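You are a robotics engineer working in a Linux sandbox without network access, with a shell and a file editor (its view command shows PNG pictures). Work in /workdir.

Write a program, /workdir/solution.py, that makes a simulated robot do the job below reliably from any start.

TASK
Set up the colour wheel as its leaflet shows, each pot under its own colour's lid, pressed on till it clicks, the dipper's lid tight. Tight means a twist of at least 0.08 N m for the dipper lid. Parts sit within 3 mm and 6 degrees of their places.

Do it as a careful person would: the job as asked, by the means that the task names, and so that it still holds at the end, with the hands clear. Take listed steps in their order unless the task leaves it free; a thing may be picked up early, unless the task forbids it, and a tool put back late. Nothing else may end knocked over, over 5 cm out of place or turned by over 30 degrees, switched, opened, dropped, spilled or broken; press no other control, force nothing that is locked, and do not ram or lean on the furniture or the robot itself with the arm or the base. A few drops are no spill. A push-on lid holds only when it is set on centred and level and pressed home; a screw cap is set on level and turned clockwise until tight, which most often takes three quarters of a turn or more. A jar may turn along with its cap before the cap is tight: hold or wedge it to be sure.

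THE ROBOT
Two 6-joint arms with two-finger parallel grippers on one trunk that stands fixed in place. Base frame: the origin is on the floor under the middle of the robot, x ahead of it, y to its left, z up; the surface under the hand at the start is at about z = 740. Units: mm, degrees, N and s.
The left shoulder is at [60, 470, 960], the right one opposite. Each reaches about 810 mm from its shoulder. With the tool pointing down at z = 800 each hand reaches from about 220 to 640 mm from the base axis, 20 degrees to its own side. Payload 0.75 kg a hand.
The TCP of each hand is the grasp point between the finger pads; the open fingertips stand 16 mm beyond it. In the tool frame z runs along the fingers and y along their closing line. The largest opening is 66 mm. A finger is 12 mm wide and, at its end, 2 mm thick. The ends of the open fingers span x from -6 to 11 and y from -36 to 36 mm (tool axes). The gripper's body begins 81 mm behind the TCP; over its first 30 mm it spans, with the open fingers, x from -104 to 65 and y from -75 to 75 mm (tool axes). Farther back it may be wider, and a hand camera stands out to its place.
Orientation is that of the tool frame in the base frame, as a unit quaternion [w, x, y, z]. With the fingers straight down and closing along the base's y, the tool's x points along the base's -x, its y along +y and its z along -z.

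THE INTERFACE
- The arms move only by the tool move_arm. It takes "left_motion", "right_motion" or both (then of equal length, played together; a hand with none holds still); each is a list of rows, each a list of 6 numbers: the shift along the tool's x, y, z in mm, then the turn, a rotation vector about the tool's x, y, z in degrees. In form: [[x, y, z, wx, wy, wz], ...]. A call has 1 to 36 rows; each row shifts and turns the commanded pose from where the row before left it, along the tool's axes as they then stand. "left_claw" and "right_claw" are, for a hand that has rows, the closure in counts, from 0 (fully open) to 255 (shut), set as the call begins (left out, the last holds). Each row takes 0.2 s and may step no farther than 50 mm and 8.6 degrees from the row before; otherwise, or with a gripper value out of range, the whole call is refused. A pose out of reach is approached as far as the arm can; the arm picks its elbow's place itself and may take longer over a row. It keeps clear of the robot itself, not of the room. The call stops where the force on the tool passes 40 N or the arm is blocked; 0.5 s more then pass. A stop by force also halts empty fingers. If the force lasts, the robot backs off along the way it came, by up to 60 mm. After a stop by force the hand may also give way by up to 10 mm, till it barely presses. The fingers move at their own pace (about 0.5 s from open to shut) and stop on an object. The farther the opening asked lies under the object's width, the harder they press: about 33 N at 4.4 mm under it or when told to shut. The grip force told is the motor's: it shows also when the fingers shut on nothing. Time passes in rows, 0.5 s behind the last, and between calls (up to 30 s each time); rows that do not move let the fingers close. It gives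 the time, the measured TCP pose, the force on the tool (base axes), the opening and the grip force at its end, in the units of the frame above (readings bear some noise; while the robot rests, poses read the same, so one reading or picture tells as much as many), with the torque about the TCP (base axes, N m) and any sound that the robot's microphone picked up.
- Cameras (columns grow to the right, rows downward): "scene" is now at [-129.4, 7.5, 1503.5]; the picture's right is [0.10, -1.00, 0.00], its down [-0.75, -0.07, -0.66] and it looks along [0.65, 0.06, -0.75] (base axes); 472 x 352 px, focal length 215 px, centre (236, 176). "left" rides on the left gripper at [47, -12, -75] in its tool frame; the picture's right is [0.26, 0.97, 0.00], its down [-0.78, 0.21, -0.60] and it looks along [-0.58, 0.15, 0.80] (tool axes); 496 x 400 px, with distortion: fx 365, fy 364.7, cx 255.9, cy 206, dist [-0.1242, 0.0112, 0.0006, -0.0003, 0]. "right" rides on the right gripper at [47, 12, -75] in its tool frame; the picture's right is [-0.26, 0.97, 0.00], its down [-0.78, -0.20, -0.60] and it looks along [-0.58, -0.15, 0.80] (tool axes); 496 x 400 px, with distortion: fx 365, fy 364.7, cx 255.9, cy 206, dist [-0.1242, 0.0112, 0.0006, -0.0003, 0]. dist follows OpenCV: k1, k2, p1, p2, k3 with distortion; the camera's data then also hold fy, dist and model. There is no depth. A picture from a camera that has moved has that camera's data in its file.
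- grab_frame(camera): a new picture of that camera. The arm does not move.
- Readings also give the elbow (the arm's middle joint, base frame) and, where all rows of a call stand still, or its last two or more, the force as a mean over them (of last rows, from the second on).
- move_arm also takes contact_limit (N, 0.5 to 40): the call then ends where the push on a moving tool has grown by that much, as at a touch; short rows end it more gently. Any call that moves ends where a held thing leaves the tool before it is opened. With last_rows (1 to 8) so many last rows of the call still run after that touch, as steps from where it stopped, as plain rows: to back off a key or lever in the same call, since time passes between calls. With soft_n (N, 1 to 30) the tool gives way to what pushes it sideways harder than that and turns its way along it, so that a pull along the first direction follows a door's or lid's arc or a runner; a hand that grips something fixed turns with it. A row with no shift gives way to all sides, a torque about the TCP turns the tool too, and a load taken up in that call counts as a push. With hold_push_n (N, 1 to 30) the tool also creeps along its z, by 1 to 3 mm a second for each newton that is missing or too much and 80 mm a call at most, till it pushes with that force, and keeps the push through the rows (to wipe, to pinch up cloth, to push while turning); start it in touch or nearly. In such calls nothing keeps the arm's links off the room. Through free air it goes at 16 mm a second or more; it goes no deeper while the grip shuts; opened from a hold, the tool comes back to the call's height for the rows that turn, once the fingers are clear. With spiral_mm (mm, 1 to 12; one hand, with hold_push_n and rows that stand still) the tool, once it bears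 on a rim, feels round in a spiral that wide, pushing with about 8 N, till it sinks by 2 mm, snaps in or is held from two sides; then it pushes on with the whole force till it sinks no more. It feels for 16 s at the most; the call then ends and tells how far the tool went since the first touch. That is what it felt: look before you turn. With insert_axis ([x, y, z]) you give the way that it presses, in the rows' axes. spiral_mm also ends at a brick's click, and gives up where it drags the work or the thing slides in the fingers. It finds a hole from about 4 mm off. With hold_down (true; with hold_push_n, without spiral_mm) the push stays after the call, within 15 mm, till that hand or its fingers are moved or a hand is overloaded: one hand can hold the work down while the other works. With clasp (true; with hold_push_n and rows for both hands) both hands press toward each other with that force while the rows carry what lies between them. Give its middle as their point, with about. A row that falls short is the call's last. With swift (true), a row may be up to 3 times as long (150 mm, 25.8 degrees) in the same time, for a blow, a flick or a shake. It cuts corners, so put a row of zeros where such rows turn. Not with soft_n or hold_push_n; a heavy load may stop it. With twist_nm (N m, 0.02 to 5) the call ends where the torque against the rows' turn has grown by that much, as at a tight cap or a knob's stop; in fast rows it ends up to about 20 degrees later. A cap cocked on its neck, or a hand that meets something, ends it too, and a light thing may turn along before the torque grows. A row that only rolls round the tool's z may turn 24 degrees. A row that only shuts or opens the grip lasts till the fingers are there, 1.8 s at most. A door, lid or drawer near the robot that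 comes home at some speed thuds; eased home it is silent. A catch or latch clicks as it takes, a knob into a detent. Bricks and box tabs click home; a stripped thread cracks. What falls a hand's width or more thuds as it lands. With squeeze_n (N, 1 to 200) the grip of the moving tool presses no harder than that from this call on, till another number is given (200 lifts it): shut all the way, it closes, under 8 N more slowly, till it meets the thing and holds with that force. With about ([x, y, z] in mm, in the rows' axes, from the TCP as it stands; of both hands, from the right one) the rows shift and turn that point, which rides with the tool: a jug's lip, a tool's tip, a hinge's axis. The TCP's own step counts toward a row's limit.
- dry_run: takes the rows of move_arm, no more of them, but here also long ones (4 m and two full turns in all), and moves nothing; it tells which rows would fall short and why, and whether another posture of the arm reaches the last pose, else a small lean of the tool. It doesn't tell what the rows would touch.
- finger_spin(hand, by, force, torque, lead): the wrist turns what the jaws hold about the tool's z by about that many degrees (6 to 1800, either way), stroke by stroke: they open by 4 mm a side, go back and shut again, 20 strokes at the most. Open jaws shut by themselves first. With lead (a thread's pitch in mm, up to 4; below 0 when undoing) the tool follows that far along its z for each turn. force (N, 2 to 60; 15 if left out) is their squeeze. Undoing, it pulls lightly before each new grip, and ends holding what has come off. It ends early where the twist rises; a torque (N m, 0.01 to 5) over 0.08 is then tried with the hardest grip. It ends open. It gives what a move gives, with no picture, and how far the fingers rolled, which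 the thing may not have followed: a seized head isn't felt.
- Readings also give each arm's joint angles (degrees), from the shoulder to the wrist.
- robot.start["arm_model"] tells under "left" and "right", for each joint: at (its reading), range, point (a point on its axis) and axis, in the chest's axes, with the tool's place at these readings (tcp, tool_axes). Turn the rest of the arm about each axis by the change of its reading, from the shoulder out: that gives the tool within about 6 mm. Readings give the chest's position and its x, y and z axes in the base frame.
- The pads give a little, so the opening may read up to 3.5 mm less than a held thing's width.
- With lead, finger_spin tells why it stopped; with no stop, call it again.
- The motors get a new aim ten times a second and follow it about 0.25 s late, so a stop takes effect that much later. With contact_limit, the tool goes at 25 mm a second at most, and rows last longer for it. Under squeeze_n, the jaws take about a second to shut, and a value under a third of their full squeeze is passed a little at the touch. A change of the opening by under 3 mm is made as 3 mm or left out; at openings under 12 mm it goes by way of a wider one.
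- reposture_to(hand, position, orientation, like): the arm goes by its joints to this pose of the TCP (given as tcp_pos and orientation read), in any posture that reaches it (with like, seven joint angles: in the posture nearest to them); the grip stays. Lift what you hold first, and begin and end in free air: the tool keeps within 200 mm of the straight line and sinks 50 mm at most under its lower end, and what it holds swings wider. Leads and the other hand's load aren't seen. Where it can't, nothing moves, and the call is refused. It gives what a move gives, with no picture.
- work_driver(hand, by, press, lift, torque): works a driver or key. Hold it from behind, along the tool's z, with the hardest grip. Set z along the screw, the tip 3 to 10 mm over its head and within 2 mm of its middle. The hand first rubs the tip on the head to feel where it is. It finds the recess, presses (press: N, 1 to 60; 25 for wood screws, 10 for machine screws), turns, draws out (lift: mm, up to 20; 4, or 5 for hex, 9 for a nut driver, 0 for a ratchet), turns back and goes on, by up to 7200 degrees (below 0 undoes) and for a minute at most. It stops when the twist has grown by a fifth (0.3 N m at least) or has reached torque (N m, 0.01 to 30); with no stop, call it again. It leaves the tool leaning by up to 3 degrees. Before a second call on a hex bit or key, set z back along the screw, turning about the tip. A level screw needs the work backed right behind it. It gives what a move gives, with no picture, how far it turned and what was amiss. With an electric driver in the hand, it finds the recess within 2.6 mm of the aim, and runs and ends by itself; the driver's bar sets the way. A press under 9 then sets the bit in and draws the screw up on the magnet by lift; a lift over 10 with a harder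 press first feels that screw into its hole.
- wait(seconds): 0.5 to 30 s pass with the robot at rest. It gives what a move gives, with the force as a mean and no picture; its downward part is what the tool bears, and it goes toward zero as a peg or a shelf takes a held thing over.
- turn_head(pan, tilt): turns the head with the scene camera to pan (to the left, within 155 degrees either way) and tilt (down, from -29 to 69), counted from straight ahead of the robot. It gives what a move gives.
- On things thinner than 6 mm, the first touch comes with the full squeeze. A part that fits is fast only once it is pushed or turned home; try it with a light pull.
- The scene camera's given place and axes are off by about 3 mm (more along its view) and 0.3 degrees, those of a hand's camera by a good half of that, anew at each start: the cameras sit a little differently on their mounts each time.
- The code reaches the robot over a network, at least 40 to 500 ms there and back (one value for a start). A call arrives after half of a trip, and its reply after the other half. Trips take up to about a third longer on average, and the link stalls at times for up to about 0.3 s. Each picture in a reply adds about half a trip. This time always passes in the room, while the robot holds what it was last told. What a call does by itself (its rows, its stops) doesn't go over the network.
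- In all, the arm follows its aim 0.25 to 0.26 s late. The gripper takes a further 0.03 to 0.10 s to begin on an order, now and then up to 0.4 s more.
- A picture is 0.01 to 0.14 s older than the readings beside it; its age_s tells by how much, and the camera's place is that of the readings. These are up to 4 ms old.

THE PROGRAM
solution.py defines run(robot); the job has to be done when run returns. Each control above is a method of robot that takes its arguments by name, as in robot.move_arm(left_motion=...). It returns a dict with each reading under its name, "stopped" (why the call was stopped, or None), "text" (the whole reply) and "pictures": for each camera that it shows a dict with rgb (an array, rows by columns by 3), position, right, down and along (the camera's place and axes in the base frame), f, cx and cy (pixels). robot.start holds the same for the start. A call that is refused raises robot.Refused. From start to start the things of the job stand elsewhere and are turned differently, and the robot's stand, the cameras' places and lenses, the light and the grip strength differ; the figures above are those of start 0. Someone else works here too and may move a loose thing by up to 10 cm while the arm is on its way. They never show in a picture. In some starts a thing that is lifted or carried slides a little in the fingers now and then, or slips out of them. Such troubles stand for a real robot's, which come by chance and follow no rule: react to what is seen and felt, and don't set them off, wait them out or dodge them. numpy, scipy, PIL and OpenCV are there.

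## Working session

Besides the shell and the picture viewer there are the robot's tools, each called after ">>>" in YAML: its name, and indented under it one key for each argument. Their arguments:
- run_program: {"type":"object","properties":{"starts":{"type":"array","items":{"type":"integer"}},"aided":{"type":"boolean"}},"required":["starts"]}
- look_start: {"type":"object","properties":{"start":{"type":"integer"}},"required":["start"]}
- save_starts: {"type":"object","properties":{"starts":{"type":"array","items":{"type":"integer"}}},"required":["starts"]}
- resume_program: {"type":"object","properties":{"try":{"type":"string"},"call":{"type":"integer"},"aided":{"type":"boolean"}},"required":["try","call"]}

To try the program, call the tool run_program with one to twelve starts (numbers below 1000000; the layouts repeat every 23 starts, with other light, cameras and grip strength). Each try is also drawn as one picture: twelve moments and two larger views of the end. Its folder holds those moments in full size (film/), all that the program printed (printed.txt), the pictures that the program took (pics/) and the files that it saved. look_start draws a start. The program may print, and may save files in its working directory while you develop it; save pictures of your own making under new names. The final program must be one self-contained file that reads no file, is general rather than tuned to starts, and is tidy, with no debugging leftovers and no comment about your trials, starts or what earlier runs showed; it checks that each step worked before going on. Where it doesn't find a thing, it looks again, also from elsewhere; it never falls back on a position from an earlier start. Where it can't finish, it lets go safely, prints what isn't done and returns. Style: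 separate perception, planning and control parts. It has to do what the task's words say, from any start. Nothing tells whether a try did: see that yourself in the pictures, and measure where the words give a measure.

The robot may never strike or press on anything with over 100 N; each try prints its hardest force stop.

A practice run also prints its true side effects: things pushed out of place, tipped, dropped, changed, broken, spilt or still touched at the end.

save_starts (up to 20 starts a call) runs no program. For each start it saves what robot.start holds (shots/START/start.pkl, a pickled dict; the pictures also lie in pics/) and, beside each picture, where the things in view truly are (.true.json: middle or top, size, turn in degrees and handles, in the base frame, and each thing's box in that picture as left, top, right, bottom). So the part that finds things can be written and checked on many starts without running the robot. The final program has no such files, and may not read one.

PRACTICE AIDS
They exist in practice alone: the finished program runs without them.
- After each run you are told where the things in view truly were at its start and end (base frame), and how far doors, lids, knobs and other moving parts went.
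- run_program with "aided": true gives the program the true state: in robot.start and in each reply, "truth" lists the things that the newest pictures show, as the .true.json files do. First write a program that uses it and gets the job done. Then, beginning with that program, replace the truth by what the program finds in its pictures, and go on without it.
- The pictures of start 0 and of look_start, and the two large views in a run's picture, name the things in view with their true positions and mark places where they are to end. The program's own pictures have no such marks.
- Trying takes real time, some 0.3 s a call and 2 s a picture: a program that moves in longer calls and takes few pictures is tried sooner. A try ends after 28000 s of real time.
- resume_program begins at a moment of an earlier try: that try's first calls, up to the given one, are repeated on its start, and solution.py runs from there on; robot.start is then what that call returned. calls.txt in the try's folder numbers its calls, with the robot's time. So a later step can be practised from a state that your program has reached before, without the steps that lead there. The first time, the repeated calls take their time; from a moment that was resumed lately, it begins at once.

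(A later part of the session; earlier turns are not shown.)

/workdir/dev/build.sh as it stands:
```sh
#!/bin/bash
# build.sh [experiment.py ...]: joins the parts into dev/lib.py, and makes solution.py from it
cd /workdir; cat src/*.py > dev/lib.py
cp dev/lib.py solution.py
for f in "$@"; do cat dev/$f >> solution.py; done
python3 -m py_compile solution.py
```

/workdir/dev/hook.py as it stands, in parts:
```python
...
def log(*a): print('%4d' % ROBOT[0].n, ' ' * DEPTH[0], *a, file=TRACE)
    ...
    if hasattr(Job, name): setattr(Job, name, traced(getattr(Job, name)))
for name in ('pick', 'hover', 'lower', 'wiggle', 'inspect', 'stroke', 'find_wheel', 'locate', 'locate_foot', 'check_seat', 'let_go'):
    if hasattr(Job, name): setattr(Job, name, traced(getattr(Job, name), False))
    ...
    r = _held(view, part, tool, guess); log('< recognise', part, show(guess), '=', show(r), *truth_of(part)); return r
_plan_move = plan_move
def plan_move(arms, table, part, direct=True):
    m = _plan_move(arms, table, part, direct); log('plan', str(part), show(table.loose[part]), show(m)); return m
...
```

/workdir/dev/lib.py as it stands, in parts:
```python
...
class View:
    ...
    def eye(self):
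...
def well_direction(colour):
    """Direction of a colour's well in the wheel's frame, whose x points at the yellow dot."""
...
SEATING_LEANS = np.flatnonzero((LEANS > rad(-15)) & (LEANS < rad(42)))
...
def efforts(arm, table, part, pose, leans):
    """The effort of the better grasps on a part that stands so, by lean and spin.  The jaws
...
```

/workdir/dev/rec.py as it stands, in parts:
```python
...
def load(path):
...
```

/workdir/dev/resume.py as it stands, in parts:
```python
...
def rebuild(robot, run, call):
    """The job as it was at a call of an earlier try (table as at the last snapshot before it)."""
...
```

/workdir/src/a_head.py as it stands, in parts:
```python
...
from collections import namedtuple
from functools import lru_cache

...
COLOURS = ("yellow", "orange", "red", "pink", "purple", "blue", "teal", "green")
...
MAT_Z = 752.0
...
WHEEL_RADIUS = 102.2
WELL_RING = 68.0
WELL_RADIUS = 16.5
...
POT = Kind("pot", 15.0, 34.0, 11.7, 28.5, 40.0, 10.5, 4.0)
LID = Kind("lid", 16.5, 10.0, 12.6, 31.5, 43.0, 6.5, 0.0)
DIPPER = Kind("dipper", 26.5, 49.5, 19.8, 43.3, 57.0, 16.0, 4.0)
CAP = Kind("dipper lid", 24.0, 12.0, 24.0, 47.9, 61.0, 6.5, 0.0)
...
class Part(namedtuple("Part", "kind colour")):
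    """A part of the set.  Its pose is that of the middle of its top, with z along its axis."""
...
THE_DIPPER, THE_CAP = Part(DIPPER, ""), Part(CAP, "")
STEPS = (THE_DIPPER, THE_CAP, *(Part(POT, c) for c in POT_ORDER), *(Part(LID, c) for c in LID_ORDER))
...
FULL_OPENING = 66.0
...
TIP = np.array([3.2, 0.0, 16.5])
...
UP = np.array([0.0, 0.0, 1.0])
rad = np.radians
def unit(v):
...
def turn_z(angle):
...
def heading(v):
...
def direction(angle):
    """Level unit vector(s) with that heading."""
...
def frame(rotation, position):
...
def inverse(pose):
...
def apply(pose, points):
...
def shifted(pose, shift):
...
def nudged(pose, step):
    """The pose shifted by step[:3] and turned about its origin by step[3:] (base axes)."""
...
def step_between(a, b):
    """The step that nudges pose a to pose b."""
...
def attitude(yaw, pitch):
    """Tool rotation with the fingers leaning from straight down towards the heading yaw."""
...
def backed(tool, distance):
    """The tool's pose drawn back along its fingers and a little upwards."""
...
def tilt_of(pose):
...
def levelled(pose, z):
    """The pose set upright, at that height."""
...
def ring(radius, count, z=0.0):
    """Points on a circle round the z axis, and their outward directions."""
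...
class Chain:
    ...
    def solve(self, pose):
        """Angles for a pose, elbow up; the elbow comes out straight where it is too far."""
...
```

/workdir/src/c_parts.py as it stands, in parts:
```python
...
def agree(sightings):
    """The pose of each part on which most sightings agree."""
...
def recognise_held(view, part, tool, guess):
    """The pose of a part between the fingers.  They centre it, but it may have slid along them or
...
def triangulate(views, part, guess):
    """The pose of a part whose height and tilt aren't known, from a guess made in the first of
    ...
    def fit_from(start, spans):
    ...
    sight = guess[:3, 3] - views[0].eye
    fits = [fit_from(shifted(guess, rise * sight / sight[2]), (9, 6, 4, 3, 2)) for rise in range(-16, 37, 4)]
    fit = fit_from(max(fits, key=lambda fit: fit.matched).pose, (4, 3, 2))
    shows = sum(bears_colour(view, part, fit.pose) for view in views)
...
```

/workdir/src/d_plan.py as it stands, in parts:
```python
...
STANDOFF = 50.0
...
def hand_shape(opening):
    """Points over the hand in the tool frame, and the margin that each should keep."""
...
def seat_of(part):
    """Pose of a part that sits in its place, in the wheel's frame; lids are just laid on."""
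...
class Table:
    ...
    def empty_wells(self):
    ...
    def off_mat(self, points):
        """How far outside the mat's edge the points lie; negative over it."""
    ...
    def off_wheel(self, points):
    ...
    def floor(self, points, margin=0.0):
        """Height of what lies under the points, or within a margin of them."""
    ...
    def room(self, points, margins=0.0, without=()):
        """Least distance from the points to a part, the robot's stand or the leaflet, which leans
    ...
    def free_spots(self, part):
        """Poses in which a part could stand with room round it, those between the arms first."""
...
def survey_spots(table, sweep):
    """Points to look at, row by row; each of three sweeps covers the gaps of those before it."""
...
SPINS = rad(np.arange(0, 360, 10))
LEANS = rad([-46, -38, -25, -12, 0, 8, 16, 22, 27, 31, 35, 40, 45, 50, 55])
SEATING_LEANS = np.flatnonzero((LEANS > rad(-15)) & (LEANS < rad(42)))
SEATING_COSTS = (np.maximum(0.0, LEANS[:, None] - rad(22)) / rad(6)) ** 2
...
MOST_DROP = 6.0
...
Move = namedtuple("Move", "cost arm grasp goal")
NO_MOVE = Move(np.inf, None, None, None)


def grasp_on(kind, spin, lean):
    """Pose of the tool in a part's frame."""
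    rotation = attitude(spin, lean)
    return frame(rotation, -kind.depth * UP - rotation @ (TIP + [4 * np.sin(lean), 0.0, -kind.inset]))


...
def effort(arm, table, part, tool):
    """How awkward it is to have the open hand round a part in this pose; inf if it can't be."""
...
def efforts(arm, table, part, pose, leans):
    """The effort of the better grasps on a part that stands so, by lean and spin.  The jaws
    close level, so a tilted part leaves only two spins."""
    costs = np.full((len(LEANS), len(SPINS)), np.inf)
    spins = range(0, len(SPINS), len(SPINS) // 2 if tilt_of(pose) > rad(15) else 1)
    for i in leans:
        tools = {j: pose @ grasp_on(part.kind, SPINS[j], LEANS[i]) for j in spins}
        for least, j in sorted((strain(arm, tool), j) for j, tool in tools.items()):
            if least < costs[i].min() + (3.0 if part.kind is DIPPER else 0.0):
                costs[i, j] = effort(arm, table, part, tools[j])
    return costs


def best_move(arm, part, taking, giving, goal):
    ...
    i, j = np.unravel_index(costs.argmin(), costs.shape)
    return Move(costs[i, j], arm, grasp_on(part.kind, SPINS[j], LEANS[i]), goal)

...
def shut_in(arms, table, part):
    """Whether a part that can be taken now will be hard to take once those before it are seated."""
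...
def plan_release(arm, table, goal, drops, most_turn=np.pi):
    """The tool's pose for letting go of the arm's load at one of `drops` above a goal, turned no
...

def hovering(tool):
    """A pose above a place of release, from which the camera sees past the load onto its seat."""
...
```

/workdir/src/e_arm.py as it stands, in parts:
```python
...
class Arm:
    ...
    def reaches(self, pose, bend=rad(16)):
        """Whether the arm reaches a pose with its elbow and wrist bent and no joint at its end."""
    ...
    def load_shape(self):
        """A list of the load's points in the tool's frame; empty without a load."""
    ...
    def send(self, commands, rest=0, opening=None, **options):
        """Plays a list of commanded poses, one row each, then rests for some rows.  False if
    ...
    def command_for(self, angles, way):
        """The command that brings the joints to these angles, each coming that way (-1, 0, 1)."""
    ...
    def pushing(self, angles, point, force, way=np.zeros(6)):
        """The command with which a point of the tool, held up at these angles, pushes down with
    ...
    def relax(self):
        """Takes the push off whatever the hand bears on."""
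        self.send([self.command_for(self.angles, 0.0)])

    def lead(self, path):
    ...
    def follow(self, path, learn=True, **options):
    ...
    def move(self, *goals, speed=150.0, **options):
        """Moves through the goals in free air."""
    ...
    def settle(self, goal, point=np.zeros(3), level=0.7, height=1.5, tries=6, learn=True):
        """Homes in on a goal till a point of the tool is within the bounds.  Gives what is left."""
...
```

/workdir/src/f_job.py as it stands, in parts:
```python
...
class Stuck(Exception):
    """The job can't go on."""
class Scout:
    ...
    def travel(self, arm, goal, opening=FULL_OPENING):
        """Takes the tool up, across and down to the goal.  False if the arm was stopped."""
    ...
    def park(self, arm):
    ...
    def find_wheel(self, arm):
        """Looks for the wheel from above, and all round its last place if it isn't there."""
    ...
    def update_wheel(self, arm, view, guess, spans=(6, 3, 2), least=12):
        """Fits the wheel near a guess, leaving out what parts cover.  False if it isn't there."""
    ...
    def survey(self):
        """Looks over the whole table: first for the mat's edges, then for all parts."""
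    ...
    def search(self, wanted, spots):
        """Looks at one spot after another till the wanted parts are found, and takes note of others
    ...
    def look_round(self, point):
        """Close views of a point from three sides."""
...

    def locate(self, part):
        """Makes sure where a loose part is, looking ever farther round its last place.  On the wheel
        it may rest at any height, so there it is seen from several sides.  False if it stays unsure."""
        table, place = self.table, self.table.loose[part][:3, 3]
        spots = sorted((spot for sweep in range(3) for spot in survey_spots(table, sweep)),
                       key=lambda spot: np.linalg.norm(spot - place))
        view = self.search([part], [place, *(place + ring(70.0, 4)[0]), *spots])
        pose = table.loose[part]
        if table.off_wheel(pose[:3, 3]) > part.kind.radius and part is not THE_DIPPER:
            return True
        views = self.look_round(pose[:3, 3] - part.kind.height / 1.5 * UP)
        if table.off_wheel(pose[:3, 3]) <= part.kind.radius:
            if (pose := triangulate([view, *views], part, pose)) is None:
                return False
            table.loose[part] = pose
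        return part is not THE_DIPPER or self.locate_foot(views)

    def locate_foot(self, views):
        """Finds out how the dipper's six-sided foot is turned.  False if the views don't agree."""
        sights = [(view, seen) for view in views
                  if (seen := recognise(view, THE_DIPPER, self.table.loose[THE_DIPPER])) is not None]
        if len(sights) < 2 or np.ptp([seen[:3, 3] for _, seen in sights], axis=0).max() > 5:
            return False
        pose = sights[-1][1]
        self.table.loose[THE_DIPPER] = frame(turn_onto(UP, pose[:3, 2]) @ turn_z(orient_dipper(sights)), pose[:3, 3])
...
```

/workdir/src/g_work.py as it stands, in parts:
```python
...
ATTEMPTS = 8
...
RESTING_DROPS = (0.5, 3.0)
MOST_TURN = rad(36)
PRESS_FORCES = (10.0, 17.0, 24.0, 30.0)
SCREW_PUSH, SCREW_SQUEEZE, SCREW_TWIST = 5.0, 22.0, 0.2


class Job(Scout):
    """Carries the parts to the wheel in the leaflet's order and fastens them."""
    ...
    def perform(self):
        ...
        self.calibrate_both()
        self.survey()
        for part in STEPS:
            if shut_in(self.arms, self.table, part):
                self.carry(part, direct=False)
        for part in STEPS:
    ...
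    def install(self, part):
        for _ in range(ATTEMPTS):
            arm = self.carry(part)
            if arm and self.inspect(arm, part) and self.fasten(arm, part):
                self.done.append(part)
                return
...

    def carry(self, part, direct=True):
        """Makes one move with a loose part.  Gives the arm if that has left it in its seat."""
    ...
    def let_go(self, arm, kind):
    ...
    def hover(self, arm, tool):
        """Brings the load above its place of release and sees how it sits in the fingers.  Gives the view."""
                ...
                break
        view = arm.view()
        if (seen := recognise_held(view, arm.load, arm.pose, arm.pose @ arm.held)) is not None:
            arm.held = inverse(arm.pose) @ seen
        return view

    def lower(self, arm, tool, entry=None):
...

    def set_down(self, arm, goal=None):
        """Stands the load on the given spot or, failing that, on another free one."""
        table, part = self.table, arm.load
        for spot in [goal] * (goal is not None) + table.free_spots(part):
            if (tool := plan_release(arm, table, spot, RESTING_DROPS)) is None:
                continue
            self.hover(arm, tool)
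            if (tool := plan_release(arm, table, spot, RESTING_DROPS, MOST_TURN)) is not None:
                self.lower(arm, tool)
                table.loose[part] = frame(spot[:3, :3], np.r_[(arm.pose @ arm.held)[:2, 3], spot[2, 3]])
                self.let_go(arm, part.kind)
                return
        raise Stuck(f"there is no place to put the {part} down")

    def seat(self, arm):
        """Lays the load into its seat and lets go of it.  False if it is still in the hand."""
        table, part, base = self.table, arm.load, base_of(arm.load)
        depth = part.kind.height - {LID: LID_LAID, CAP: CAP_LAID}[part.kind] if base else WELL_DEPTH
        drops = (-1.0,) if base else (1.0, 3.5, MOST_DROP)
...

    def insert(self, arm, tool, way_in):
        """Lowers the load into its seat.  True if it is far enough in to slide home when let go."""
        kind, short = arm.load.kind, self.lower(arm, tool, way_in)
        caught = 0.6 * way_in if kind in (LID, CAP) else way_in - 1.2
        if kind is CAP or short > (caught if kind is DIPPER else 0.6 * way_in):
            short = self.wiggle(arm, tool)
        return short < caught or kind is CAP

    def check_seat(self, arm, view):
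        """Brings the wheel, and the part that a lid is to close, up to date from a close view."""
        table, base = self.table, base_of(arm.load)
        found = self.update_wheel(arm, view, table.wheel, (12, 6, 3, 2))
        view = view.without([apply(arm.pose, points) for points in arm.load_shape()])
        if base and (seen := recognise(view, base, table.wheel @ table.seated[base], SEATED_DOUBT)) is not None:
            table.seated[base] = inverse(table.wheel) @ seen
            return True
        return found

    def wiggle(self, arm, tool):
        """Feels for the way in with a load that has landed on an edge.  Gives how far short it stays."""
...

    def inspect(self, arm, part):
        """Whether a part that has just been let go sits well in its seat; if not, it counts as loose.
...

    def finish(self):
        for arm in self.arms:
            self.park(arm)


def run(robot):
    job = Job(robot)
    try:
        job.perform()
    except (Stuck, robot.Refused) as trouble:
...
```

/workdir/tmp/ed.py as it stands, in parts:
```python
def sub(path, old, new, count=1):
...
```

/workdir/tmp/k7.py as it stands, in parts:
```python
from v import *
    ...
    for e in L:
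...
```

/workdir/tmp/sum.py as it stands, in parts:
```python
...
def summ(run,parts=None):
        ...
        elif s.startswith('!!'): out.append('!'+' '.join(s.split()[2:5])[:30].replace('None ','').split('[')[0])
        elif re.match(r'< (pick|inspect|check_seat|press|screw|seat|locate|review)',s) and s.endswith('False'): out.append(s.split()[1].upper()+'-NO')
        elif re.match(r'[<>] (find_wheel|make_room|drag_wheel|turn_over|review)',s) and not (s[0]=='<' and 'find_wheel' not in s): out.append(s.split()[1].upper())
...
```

```bash
cd /workdir && cat tmp/ed.py; cat > tmp/e30.py <<'E'
import sys; sys.path.insert(0,'tmp')
from ed import *
# ---- planning
sub('src/d_plan.py','''LEANS = rad([-46, -38, -25, -12, 0, 8, 16, 22, 27, 31, 35, 40, 45, 50, 55])
''','''# How far the fingers lean in a grasp and, at the end of the reach, how far short of a part's middle they pinch.
LEANS = rad([-46, -38, -25, -12, 0, 8, 16, 22, 27, 31, 35, 40, 45, 50, 55, 55, 55, 57])
SHORTFALLS = np.r_[np.zeros(len(LEANS) - 3), 4.0, 8.0, 10.0]
''')
sub('src/d_plan.py','''def grasp_on(kind, spin, lean):
    """Pose of the tool in a part's frame."""
    rotation = attitude(spin, lean)
    return frame(rotation, -kind.depth * UP - rotation @ (TIP + [4 * np.sin(lean), 0.0, -kind.inset]))
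''','''def grasp_on(kind, spin, lean, shortfall=0.0):
    """Pose of the tool in a part's frame."""
    rotation, pinch = attitude(spin, lean), -kind.depth * UP - shortfall * direction(spin)
    return frame(rotation, pinch - rotation @ (TIP + [4 * np.sin(lean), 0.0, -kind.inset]))
''')
sub('src/d_plan.py','''    """The effort of the better grasps on a part that stands so, by lean and spin.  The jaws
    close level, so a tilted part leaves only two spins."""
    costs = np.full((len(LEANS), len(SPINS)), np.inf)
    spins = range(0, len(SPINS), len(SPINS) // 2 if tilt_of(pose) > rad(15) else 1)
    for i in leans:
        tools = {j: pose @ grasp_on(part.kind, SPINS[j], LEANS[i]) for j in spins}
        for least, j in sorted((strain(arm, tool), j) for j, tool in tools.items()):
            if least < costs[i].min() + (3.0 if part.kind is DIPPER else 0.0):
                costs[i, j] = effort(arm, table, part, tools[j])
    return costs
''','''    """The effort of the better grasps on a part that stands so, by lean and spin.  Near the table
    the jaws have to close level, so a part that leans or lies there leaves only two spins."""
    costs = np.full((len(LEANS), len(SPINS)), np.inf)
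    level = tilt_of(pose) > rad(15 if table.off_wheel(pose[:3, 3]) > 0 else 60)
    spins = range(0, len(SPINS), len(SPINS) // 2 if level else 1)
    for i in leans:
        tools = {j: pose @ grasp_on(part.kind, SPINS[j], LEANS[i], SHORTFALLS[i]) for j in spins}
        for least, j in sorted((strain(arm, tool), j) for j, tool in tools.items()):
            if least < costs[i].min() + (3.0 if part.kind is DIPPER else 0.0):
                costs[i, j] = effort(arm, table, part, tools[j])
    return costs + SHORTFALLS[:, None] / 2
''')
sub('src/d_plan.py','''grasp_on(part.kind, SPINS[j], LEANS[i]), goal)''','''grasp_on(part.kind, SPINS[j], LEANS[i], SHORTFALLS[i]), goal)''')
sub('src/d_plan.py','''def hovering(tool):''','''def plan_riddance(arm, table):
    """The tool's pose in which its load, turned as it is, just touches a free spot; None if there is none."""
    lowest = apply(frame(arm.pose[:3, :3], 0.0), np.vstack([hand_shape(FULL_OPENING)[0], *arm.load_shape()]))[:, 2].min()
    tools = [frame(arm.pose[:3, :3], np.r_[spot[:2, 3], table.floor(spot[:3, 3]) + 2 - lowest])
             for spot in table.free_spots(arm.load)]
    return next(filter(arm.reaches, tools), None)


def seats_in_reach(arms, wheel, lean):
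    """Whether every well has a hand that can bring a pot over it with fingers that lean so far."""
    def reached(arm, top):
        return arm.reaches(frame(np.eye(3), top) @ grasp_on(POT, heading(top - arm.chain.shoulder), lean))

    tops = [(wheel @ seat_of(Part(POT, colour)))[:3, 3] + MOST_DROP * UP for colour in COLOURS]
    return all(any(reached(arm, top) for arm in arms) for top in tops)


def plan_drag(arms, table):
    """The shortest drag, by shut fingers in an empty well, that brings all wells within reach.
    It goes along the well's own direction, which leaves the wheel's turn as it is.  None if there is none."""
    points, margins = hand_shape(0.0)
    drags = []
    for colour in table.empty_wells():
        way = table.wheel[:3, :3] @ well_direction(colour)
        length = next((length for length in range(15, 121, 5)
                       if seats_in_reach(arms, shifted(table.wheel, length * way), rad(33))), None)
        if length is None or table.off_mat(table.wheel[:3, 3] + length * way) > -WHEEL_RADIUS:
            continue
        path = table.wheel[:2, 3] + np.linspace(0, length, 9)[:, None] * way[:2]
        blockers = [part for part, pose in table.loose.items()
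                    if np.linalg.norm(path - pose[:2, 3], axis=1).min() < WHEEL_RADIUS + part.kind.radius + 8]
        well = table.wheel[:3, 3] + WELL_RING * way - 7 * UP
        for arm in arms:
            for lean in rad([0, 8, 16, 24]):
                rotation = attitude(heading(well - arm.chain.shoulder), lean)
                tool = frame(rotation, well - rotation @ TIP)
                if table.room(apply(shifted(tool, 8 * UP), points), margins) > 4:
                    cost = strain(arm, tool) + length / 3 + 6 * len(blockers)
                    drags.append(Drag(cost, arm, tool, (length + WELL_RADIUS - 6) * way, blockers))
    return min((drag for drag in drags if np.isfinite(drag.cost)), key=lambda drag: drag.cost, default=None)


def hovering(tool):''')
sub('src/d_plan.py','''NO_MOVE = Move(np.inf, None, None, None)
''','''NO_MOVE = Move(np.inf, None, None, None)
Drag = namedtuple("Drag", "cost arm tool shift blockers")
''')
# ---- arm
sub('src/e_arm.py','''        """Takes the push off whatever the hand bears on."""
        self.send([self.command_for(self.angles, 0.0)])
''','''        """Eases the push off whatever the hand bears on, without lifting the hand."""
        step = step_between(self.command, self.pushing(self.angles, TIP, 0.0))
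        self.send([nudged(self.command, share * step) for share in (0.35, 0.7, 1.0)])

    def bearing(self):
        """The rotation about the upright whose x points from the shoulder to the tool."""
        return turn_z(heading(self.pose[:3, 3] - self.chain.shoulder))
''')
# ---- parts
sub('src/c_parts.py','''    fits = [fit_from(shifted(guess, rise * sight / sight[2]), (9, 6, 4, 3, 2)) for rise in range(-16, 37, 4)]
''','''    offsets = [*(rise * sight / sight[2] for rise in range(-16, 37, 4)), *ring(6.0, 6)[0], *ring(11.0, 10)[0]]
    fits = [fit_from(shifted(guess, offset), (9, 6, 4, 3, 2)) for offset in offsets]
''')
# ---- scout
s=open('src/f_job.py').read()
a=s.index('    def locate(self, part):'); b=s.index('    def locate_foot(self, views):')
s=s[:a]+'''    def locate(self, part):
        """Makes sure where a loose part is, looking ever farther round its last place.  False if it
        stays unsure."""
        table, place = self.table, self.table.loose[part][:3, 3]
        if table.off_wheel(place) < 0 and self.locate_closely(part, []):
            return True
        spots = sorted((spot for sweep in range(3) for spot in survey_spots(table, sweep)),
                       key=lambda spot: np.linalg.norm(spot - place))
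        view = self.search([part], [place, *(place + ring(70.0, 4)[0]), *spots])
        apart = table.off_wheel(table.loose[part][:3, 3]) > part.kind.radius
        return (apart and part is not THE_DIPPER) or self.locate_closely(part, [view])

    def locate_closely(self, part, earlier):
        """Looks at a part from several sides: on the wheel it may rest at any height and tilt, and the
        dipper's foot may be turned any way.  False if the views don't agree."""
        table, pose = self.table, self.table.loose[part]
        views = self.look_round(pose[:3, 3] - part.kind.height / 1.5 * UP)
        if table.off_wheel(pose[:3, 3]) <= part.kind.radius:
            if not views or (pose := triangulate(earlier + views, part, pose)) is None:
                return False
            table.loose[part] = pose
        return part is not THE_DIPPER or self.locate_foot(views)

'''+s[b:]
open('src/f_job.py','w').write(s)
# ---- job
sub('src/g_work.py','''MOST_TURN = rad(36)
''','''MOST_TURN = rad(36)
# A load that meets the far edge of its seat jams there, while the near edge leads it in; so it is aimed
# a little short, and feels its way back first.  Steps are away from the shoulder, sideways and up.
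SEATING_AIM = np.array([-0.9, 0.0, 0.0])
FEELING_STEPS = np.array([[-1.5, 0, 0], [-1, 1.5, 0], [-1, -1.5, 0], [-2.5, 0, 0], [0.8, 1.5, 0], [0.8, -1.5, 0]])
''')
sub('src/g_work.py','''        self.survey()
        for part in STEPS:
''','''        self.survey()
        self.fetch_wheel()
        for part in STEPS:
''')
sub('src/g_work.py','''        for _ in range(ATTEMPTS):
            arm = self.carry(part)
''','''        for _ in range(ATTEMPTS):
            self.fetch_wheel()
            arm = self.carry(part)
''')
sub('src/g_work.py','''    def carry(self, part, direct=True):''','''    def fetch_wheel(self):
        """Draws the wheel nearer if some of its wells are out of reach, after clearing its way."""
        for _ in range(6):
            if seats_in_reach(self.arms, self.table.wheel, rad(36)) or not (drag := plan_drag(self.arms, self.table)):
                return
            if drag.blockers:
                self.carry(drag.blockers[0], direct=False)
            else:
                self.drag_wheel(drag.arm, drag.tool, drag.shift)
                self.find_wheel(drag.arm)

    def drag_wheel(self, arm, tool, shift):
        table, wheel = self.table, self.table.wheel
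        if not (self.travel(arm, backed(tool, STANDOFF), 0.0) and self.update_wheel(arm, arm.view(), wheel)):
            return
        tool = table.wheel @ inverse(wheel) @ tool
        arm.move(shifted(tool, 25 * UP), shifted(tool, 12 * UP), speed=60.0)
        arm.settle(shifted(tool, 12 * UP), TIP, level=2.0)
        if arm.move(tool, speed=20.0, learn=False) and arm.move(shifted(tool, shift), speed=25.0, learn=False):
            table.wheel = shifted(table.wheel, shift)
        arm.move(shifted(arm.pose, -5 * unit(shift)), shifted(arm.pose, 30 * UP - 8 * unit(shift)), speed=40.0)

    def carry(self, part, direct=True):''')
sub('src/g_work.py','''        view = arm.view()
        if (seen := recognise_held(view, arm.load, arm.pose, arm.pose @ arm.held)) is not None:
            arm.held = inverse(arm.pose) @ seen
        return view
''','''        return self.view_load(arm)

    def view_load(self, arm):
        view = arm.view()
        if (seen := recognise_held(view, arm.load, arm.pose, arm.pose @ arm.held)) is not None:
            arm.held = inverse(arm.pose) @ seen
        return view
''')
s=open('src/g_work.py').read()
a=s.index('    def set_down(self, arm, goal=None):'); b=s.index('    def seat(self, arm):')
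s=s[:a]+'''    def set_down(self, arm, goal=None):
        """Stands the load on the given spot or on another free one; failing that, lays it down as it is."""
        table, part = self.table, arm.load
        for spot in [goal] * (goal is not None) + table.free_spots(part):
            if (tool := plan_release(arm, table, spot, RESTING_DROPS)) is None:
                continue
            self.hover(arm, tool)
            if (tool := plan_release(arm, table, spot, RESTING_DROPS, MOST_TURN)) is not None:
                self.lower(arm, tool)
                break
        else:
            if (tool := plan_riddance(arm, table)) is None or not self.travel(arm, tool):
                raise Stuck(f"there is no place to put the {part} down")
            spot = levelled(arm.pose @ arm.held, MAT_Z + part.kind.height)
        table.loose[part] = frame(spot[:3, :3], np.r_[(arm.pose @ arm.held)[:2, 3], spot[2, 3]])
        self.let_go(arm, part.kind)

'''+s[b:]
a=s.index('    def insert(self, arm, tool, way_in):'); b=s.index('    def check_seat(self, arm, view):')
s=s[:a]+'''    def insert(self, arm, tool, way_in):
        """Lowers the load into its seat.  True if it is upright and far enough in to slide home when let go."""
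        kind, height = arm.load.kind, (tool @ arm.held)[2, 3]
        if kind is CAP:
            self.lower(arm, tool, way_in)
            self.wiggle(arm, tool, np.vstack([ring(2.0, 6)[0], ring(2.0, 6)[0][:1]]))
            return True
        tool = shifted(tool, arm.bearing() @ SEATING_AIM)
        caught = 0.6 * way_in if kind is LID else way_in - 1.2
        if self.lower(arm, tool, way_in) < (caught if kind is DIPPER else 0.6 * way_in):
            return True
        self.wiggle(arm, tool, FEELING_STEPS @ arm.bearing().T)
        self.view_load(arm)
        pose = arm.pose @ arm.held
        return pose[2, 3] - height < caught and tilt_of(pose) < rad(4.5)

'''+s[b:]
a=s.index('    def wiggle(self, arm, tool):'); b=s.index('    def inspect(self, arm, part):')
s=s[:a]+'''    def wiggle(self, arm, tool, steps):
        """Feels for the way in, bearing down lightly, with a load that has landed on an edge."""
        start = arm.pose[2, 3]
        lightly = shifted(tool, max(0.0, start - 5.5 - tool[2, 3]) * UP)
        for step in steps:
            arm.follow([arm.chain.solve(shifted(lightly, step))], learn=False)
            if arm.pose[2, 3] < start - 2.5:
                break
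        arm.move(tool, speed=20.0, learn=False)

'''+s[b:]
s=s.replace('''    def finish(self):
        for arm in self.arms:
            self.park(arm)
''','''    def finish(self):
        """Puts down whatever a hand still holds, and takes the hands out of the way."""
        for arm in self.arms:
            if arm.load:
                with suppress(Stuck, Slipped):
                    self.set_down(arm)
                arm.load = None
            self.park(arm)
''')
open('src/g_work.py','w').write(s)
sub('src/a_head.py','from functools import','from contextlib import suppress\nfrom functools import')
E
python3 tmp/e30.py && python3 - <<'E'
s=open('/workdir/dev/hook.py').read()
s=s.replace("'locate_foot', 'check_seat'","'locate_foot', 'locate_closely', 'insert', 'check_seat'")
s=s.replace("_plan_move = plan_move\n","""_wiggle = Job.wiggle
def _logged_wiggle(self, arm, tool, steps):
    _wiggle(self, arm, tool, steps); log('< wiggled = %.2f' % (arm.pose[2, 3] - tool[2, 3]))
Job.wiggle = _logged_wiggle
_plan_move = plan_move
""").replace("'lower', 'wiggle', ","'lower', ")
open('/workdir/dev/hook.py','w').write(s)
s=open('/workdir/tmp/sum.py').read().replace("(pick|inspect|","(pick|insert|inspect|")
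open('/workdir/tmp/sum.py','w').write(s)
E
dev/build.sh hook.py && cat > tmp/k12.py <<'E'
from st import *
import time
job=state('025_start11',285); t=job.table; part=Part(POT,'orange')
t0=time.time(); m=plan_move(job.arms,t,part); print(m.cost,m.arm and m.arm.hand,m.grasp,m.goal is not None and m.goal[:3,3],time.time()-t0)
job=state('025_start11',90); print(shut_in(job.arms,job.table,part))
for run in ('025_start16','025_start15','025_start5','025_start1'):
    job=state(run,150); print(run,job.table.wheel[:3,3],[l for l in range(20,45) if seats_in_reach(job.arms,job.table.wheel,rad(l))][:1])
job=state('025_start5',100); w=job.table.wheel; job.table.loose={}
for x in (530,550,570,590,610):
    for y in (-140,-80,-40,0,40,80):
        job.table.wheel=frame(w[:3,:3],[x,y,769]); ok=seats_in_reach(job.arms,job.table.wheel,rad(36)); d=None if ok else plan_drag(job.arms,job.table)
        print('%-24s'%('ok' if ok else d and '%.0f %s %s'%(d.cost,d.arm.hand[0],d.shift[:2].round())),end='')
    print(x)
E
python3 tmp/k12.py
```

```text
def sub(path, old, new, count=1):
    s=open(path).read(); assert s.count(old)>=1, (path, old); open(path,'w').write(s.replace(old,new,count))
def between(path, start, end, new):
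    s=open(path).read(); a=s.index(start); b=s.index(end,a) if end else len(s); open(path,'w').write(s[:a]+new+s[b:])
inf None None False 0.10439610481262207
True
025_start16 [563.8   50.67 768.22] [39]
025_start15 [520.2   10.77 768.43] [31]
025_start5 [517.54   7.97 768.19] [30]
025_start1 [507.97   8.17 768.51] [28]
5 r [  0. -25.]         ok                      ok                      ok                      ok                      ok                      530
5 r [  0. -25.]         ok                      ok                      7 r [-22. -22.]         ok                      ok                      550
ok                      ok                      8 r [-25. -25.]         13 r [-36. -36.]        7 l [-30.  -0.]         ok                      570
ok                      7 r [-22. -22.]         15 r [-39. -39.]        19 l [-46.  46.]        14 l [-50.  -0.]        7 l [-22.  22.]         590
ok                      12 r [-32. -32.]        20 r [-50. -50.]        29 r [-67. -68.]        20 l [-50.  50.]        12 l [-32.  32.]        610
```

```bash
cd /workdir && python3 - <<'E'
import sys; sys.path.insert(0,'tmp')
from ed import *
between('src/d_plan.py','def seats_in_reach','def plan_drag','''def seats_in_reach(arms, wheel, most_lean):
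    """Whether every well has a hand that can bring a pot over it with fingers that lean no farther."""
    def reached(top):
        return any(arm.reaches(shifted(grasp_on(POT, heading(top - arm.chain.shoulder), lean), top))
                   for arm in arms for lean in (0.0, most_lean / 2, most_lean))

    return all(reached((wheel @ seat_of(Part(POT, colour)))[:3, 3] + MOST_DROP * UP) for colour in COLOURS)


''')
E
dev/build.sh hook.py; sed -i 's/^job=state(.025_start11.,90); /&m=plan_move(job.arms,job.table,part,False); print(m.cost,m.arm.hand,m.grasp); /' tmp/k12.py; python3 tmp/k12.py
```

```text
inf None None False 0.11742353439331055
29.93282648851999 right [[ -0.44  -0.64   0.63 -11.13]
 [ -0.37   0.77   0.53  -9.34]
 [ -0.82   0.    -0.57   1.98]
 [  0.     0.     0.     1.  ]]
True
025_start16 [563.8   50.67 768.22] [39]
025_start15 [520.2   10.77 768.43] [31]
025_start5 [517.54   7.97 768.19] [30]
025_start1 [507.97   8.17 768.51] [28]
ok                      ok                      ok                      ok                      ok                      ok                      530
ok                      ok                      ok                      7 r [-22. -22.]         ok                      ok                      550
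ok                      ok                      8 r [-25. -25.]         13 r [-36. -36.]        7 l [-30.  -0.]         ok                      570
ok                      7 r [-22. -22.]         15 r [-39. -39.]        19 l [-46.  46.]        14 l [-50.  -0.]        7 l [-22.  22.]         590
ok                      12 r [-32. -32.]        20 r [-50. -50.]        29 r [-67. -68.]        20 l [-50.  50.]        12 l [-32.  32.]        610
```

```bash
cd /workdir && cat > tmp/k13.py <<'E'
from st import *
job=state('025_start16',390); t=job.table; print(t.wheel[:3,3], np.degrees(heading(t.wheel[:3,0])))
part=Part(POT,'yellow'); seat=shifted(t.seat(part),6*UP)
for arm in job.arms:
    c=efforts(arm,t,part,seat,SEATING_LEANS); print(arm.hand,c.min(1),np.degrees(SPINS[c.argmin(1)]))
arm=job.arms[0]; top=seat[:3,3]
for l in (31,35,40): print(l,np.degrees(arm.chain.solve(shifted(grasp_on(POT,heading(top-arm.chain.shoulder),rad(l)),top))))
for c in COLOURS:
    top=(t.wheel@seat_of(Part(POT,c)))[:3,3]+6*UP
    print(c,[[l for l in range(0,45,2) if a.reaches(shifted(grasp_on(POT,heading(top-a.chain.shoulder),rad(l)),top))][:1] for a in job.arms])
E
python3 tmp/k13.py
```

```text
[564.03  49.06 769.17] -0.46299441379975775
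left [ inf  inf  inf  inf  inf  inf  inf  inf  inf  inf 7.26 7.77  inf  inf  inf  inf  inf  inf] [  0.   0.   0.   0.   0.   0.   0.   0.   0.   0. 330. 340.   0.   0.   0.   0.   0.   0.]
right [inf inf inf inf inf inf inf inf inf inf inf inf inf inf inf inf inf inf] [0. 0. 0. 0. 0. 0. 0. 0. 0. 0. 0. 0. 0. 0. 0. 0. 0. 0.]
31 [-35.6   88.7    0.05  -2.21  63.15  -0.18]
35 [-35.6   78.28  22.47  -2.21  47.15  -0.18]
40 [-35.6   73.62  33.97  -2.21  35.3   -0.18]
yellow [[34], []]
orange [[40], [40]]
red [[32], [24]]
pink [[18], [18]]
purple [[4], [24]]
blue [[0], [42]]
teal [[6], []]
green [[22], []]
```

```bash
cd /workdir && cat dev/x_d1.py | head -30; grep -n "install dipper$" runs/025_start5/trace.txt; cat > dev/x_w1.py <<'E'

def _run(robot):
    job = rebuild(robot, '025_start5', CALL)
    table = job.table
    way = table.wheel[:3, :3] @ well_direction('purple'); arm = job.arms[1]
    well = table.wheel[:3, 3] + WELL_RING * way - 7 * UP
    rotation = attitude(heading(well - arm.chain.shoulder), rad(8)); tool = frame(rotation, well - rotation @ TIP)
    way = table.wheel[:3, :3] @ well_direction('purple')
    print(table.wheel[:3, 3])
    job.drag_wheel(arm, tool, (70 + WELL_RADIUS - 6) * way)
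    print(table.wheel[:3, 3]); job.find_wheel(arm); print(table.wheel[:3, 3], np.degrees(heading(table.wheel[:3, 0])))
    job.finish()
E
n=$(grep "install dipper$" runs/025_start5/trace.txt | awk '{print $1}'); echo "CALL=$n" >> dev/x_w1.py; echo $n; dev/build.sh hook.py resume.py x_w1.py
```

```text
def run(robot):
    np.set_printoptions(precision=1, suppress=True)
    t = robot.start['t']
    import glob
    RUNS = {'021_start1': 111, '021_start3': 109, '021_start13': 144, '021_start21': 124, '021_start5': 107}
    name = [r for r, c in RUNS.items() if any(e.get('n') == c and e['call'] == 'move_arm' and abs(e['reply']['t'] - t) < 0.3 and np.allclose(e['reply']['left_tcp_pos'], robot.start['left_tcp_pos'], atol=3) for e in load('/workdir/runs/' + r))][0]
    job = rebuild(robot, name, RUNS[name])
    arm = job.arms[0]
    z0 = arm.pose[2, 3]
    seat = job.table.seat(THE_DIPPER)
    foot = apply(inverse(arm.pose), np.r_[seat[:2, 3], WHEEL_Z - 3])
    if MODE == 'push':
        angles = arm.angles
        for force in (8, 13, 18):
            arm.send([arm.pushing(angles, foot, force - less) for less in (3, 0)])
            print(name, force, 'sank %.1f' % (z0 - arm.pose[2, 3]), apply(arm.pose, foot), arm.reply['left_force'])
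            if z0 - arm.pose[2, 3] > 6: break
    job.let_go(arm, DIPPER)
    r = robot.grab_frame(camera='left')
    print([(e['name'], e['centre'], e['tilt'], e['yaw']) for e in r['truth'] if e['name'] in ('water dipper', 'colour wheel disc')])
MODE = 'open'
7:  80  > install dipper
80
```

>>> resume_program:
  try: "025_start5"
  call: 80
  aided: true

```text
start 5: the program ran to its end; ended at 127 s after 14 calls; force stops 0; side effects: none; picture: runs/026_start5/film.png
truly, at the start (base frame, mm): colour wheel disc middle [510.0, 10.0, 760.0], turned -90.0 degrees; yellow paint pot middle [347.0, 256.0, 757.0], turned 26.0 degrees; orange paint pot middle [617.0, 220.0, 769.0], turned -144.0 degrees; red paint pot middle [353.0, 315.0, 757.0], turned -146.0 degrees; pink paint pot middle [664.0, 131.0, 769.0], turned -143.0 degrees; purple paint pot middle [443.0, 271.0, 769.0], turned -157.0 degrees; blue paint pot middle [419.0, 344.0, 769.0], turned 31.0 degrees; teal paint pot middle [447.0, 159.0, 769.0], turned -163.0 degrees; green paint pot middle [482.0, 372.0, 769.0], turned -104.0 degrees; water dipper middle [521.0, 306.0, 777.0], turned -79.0 degrees; yellow pot lid middle [429.0, -306.0, 757.0], turned -165.0 degrees; orange pot lid middle [497.0, -340.0, 757.0], turned 32.0 degrees; red pot lid middle [581.0, -147.0, 757.0], turned -178.0 degrees; pink pot lid middle [446.0, -183.0, 757.0], turned 31.0 degrees; purple pot lid middle [647.0, -191.0, 757.0], turned -172.0 degrees; blue pot lid middle [339.0, -177.0, 745.0], turned -149.0 degrees
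truly, at the end (base frame, mm): colour wheel disc middle [462.0, 3.0, 760.0], turned -89.0 degrees; yellow paint pot middle [347.0, 256.0, 757.0], turned 26.0 degrees; orange paint pot middle [617.0, 220.0, 769.0], turned -144.0 degrees; red paint pot middle [353.0, 315.0, 757.0], turned -146.0 degrees; pink paint pot middle [664.0, 131.0, 769.0], turned -143.0 degrees; purple paint pot middle [443.0, 271.0, 769.0], turned -157.0 degrees; blue paint pot middle [419.0, 344.0, 769.0], turned 31.0 degrees; teal paint pot middle [447.0, 159.0, 769.0], turned -164.0 degrees; green paint pot middle [482.0, 372.0, 769.0], turned -104.0 degrees; water dipper middle [521.0, 306.0, 777.0], turned -79.0 degrees; yellow pot lid middle [429.0, -306.0, 757.0], turned -165.0 degrees; orange pot lid middle [497.0, -340.0, 757.0], turned 32.0 degrees; pink pot lid middle [446.0, -183.0, 757.0], turned 31.0 degrees; blue pot lid middle [339.0, -177.0, 745.0], turned -149.0 degrees; teal pot lid middle [501.0, -206.0, 757.0], turned -90.0 degrees; green pot lid middle [501.0, -140.0, 757.0], turned -90.0 degrees
[517.5   8.1 769. ]
[436.9   8.2 769.1]
[469.6   3.  769.3] 0.9741602444744791
calls 14 cpu 0
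```

```bash
cd /workdir && python3 tmp/calls.py 026_start5 0 20 | cut -c1-260; python3 tmp/k7.py "026_start5:colour wheel disc:1:14" | cut -c1-60
```

```text
1 r t 106.9 11 sum [-31.1 341.3 121.9  -0.8 -12.4 -37.7] {'right_claw': 255} pos [441.4, 2.0, 842.8] F [-6.4, -9.3, 0.2] M [0.02, -0.04, -0.04] w 0.0 25.5  
2 r t 108.1 3 sum [-1.1 -5.1  4.4 -0.4 -1.1  1.3] {} pos [443.7, 3.9, 834.3] F [4.7, 6.9, 0.5] M [-0.06, 0.0, -0.04] w 0.0 25.6  
4 r t 110.2 7 sum [ 4.6  4.2 50.6  0.2  1.2 -0.4] {} pos [444.8, 8.4, 793.7] F [1.1, 1.1, 2.7] M [-0.04, 0.01, 0.06] w 0.0 25.8  
5 r t 111.6 4 sum [ 1.3 -6.2 12.3 -0.1  0.1  0.1] {} pos [445.5, 7.2, 781.2] F [0.6, 2.2, 1.2] M [-0.04, 0.03, -0.04] w 0.0 25.7  
6 r t 115.5 17 sum [ 53.4  61.8 -15.3   0.4  -0.9   0.3] {} pos [388.7, -4.8, 782.8] F [9.8, 5.0, -0.6] M [-0.05, -0.17, 0.09] w 0.0 25.9  
7 r t 117.5 7 sum [-22.4 -33.3 -34.7   1.1  -1.2   1.3] {} pos [395.9, -6.4, 807.0] F [0.5, 0.4, -2.8] M [0.03, -0.03, -0.06] w 0.0 26.2  
8 r t 118.9 4 sum [ -2.    2.4 -32.8   0.2   0.8  -0.4] {} pos [395.5, -7.6, 839.2] F [0.3, 0.2, -2.7] M [0.04, -0.03, 0.01] w 0.0 26.1  
9 r t 120.7 6 sum [  49.7   -0.  -117.9   -0.8   13.4   -3.1] {'right_claw': 0} pos [359.2, -43.1, 962.5] F [-2.1, -2.7, -2.1] M [0.02, -0.07, -0.03] w 65.9 0.1  
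11 l t 121.8 1 sum [-1.7 -2.3 -0.2  0.5 -0.6  0.1] {} pos [281.1, 470.6, 950.0] F [2.1, 0.5, -0.2] M [0.06, 0.06, 0.04] w 65.9 0.0  
12 l t 123.0 3 sum [-2.6  1.7  1.8 -1.2  1.4  0.3] {'left_claw': 0} pos [281.9, 472.7, 947.1] F [-3.0, 0.8, -1.2] M [-0.04, -0.05, -0.05] w 65.9 0.1  
13 r t 123.7 1 sum [0.  1.5 5.7 0.3 0.6 0. ] {} pos [359.1, -43.4, 964.1] F [-3.2, -4.8, -1.5] M [0.02, 0.01, -0.01] w 65.9 0.0  
14 r t 127.1 14 sum [ 224.6 -348.3   23.8   -3.9   -7.6   52.5] {'right_claw': 0} pos [284.6, -462.9, 950.4] F [2.9, -0.1, 0.3] M [-0.02, 0.07, -0.03] w 65.9 0.0  
026_start5:colour wheel disc:1:14
   1 [([510.0, 10.0, 760.0], 0)] [441.4, 2.0, 842.8] [-6.4, 
   2 [([510.0, 10.0, 760.0], 0)] [443.7, 3.9, 834.3] [4.7, 6
   3 [([510.0, 10.0, 760.0], 0)] None None None
   4 [([510.0, 10.0, 760.0], 0)] [444.8, 8.4, 793.7] [1.1, 1
   5 [([510.0, 10.0, 760.0], 0)] [445.5, 7.2, 781.2] [0.6, 2
   6 [([464.0, 4.0, 760.0], 0)] [388.7, -4.8, 782.8] [9.8, 5
   7 [([462.0, 3.0, 760.0], 0)] [395.9, -6.4, 807.0] [0.5, 0
   8 [([462.0, 3.0, 760.0], 0)] [395.5, -7.6, 839.2] [0.3, 0
   9 [([462.0, 3.0, 760.0], 0)] [359.2, -43.1, 962.5] [-2.1,
   10 [([462.0, 3.0, 760.0], 0)] None None None
   11 [([462.0, 3.0, 760.0], 0)] [281.1, 470.6, 950.0] [2.1,
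   12 [([462.0, 3.0, 760.0], 0)] [281.9, 472.7, 947.1] [-3.0
   13 [([462.0, 3.0, 760.0], 0)] [359.1, -43.4, 964.1] [-3.2
   14 [([462.0, 3.0, 760.0], 0)] [284.6, -462.9, 950.4] [2.9
```

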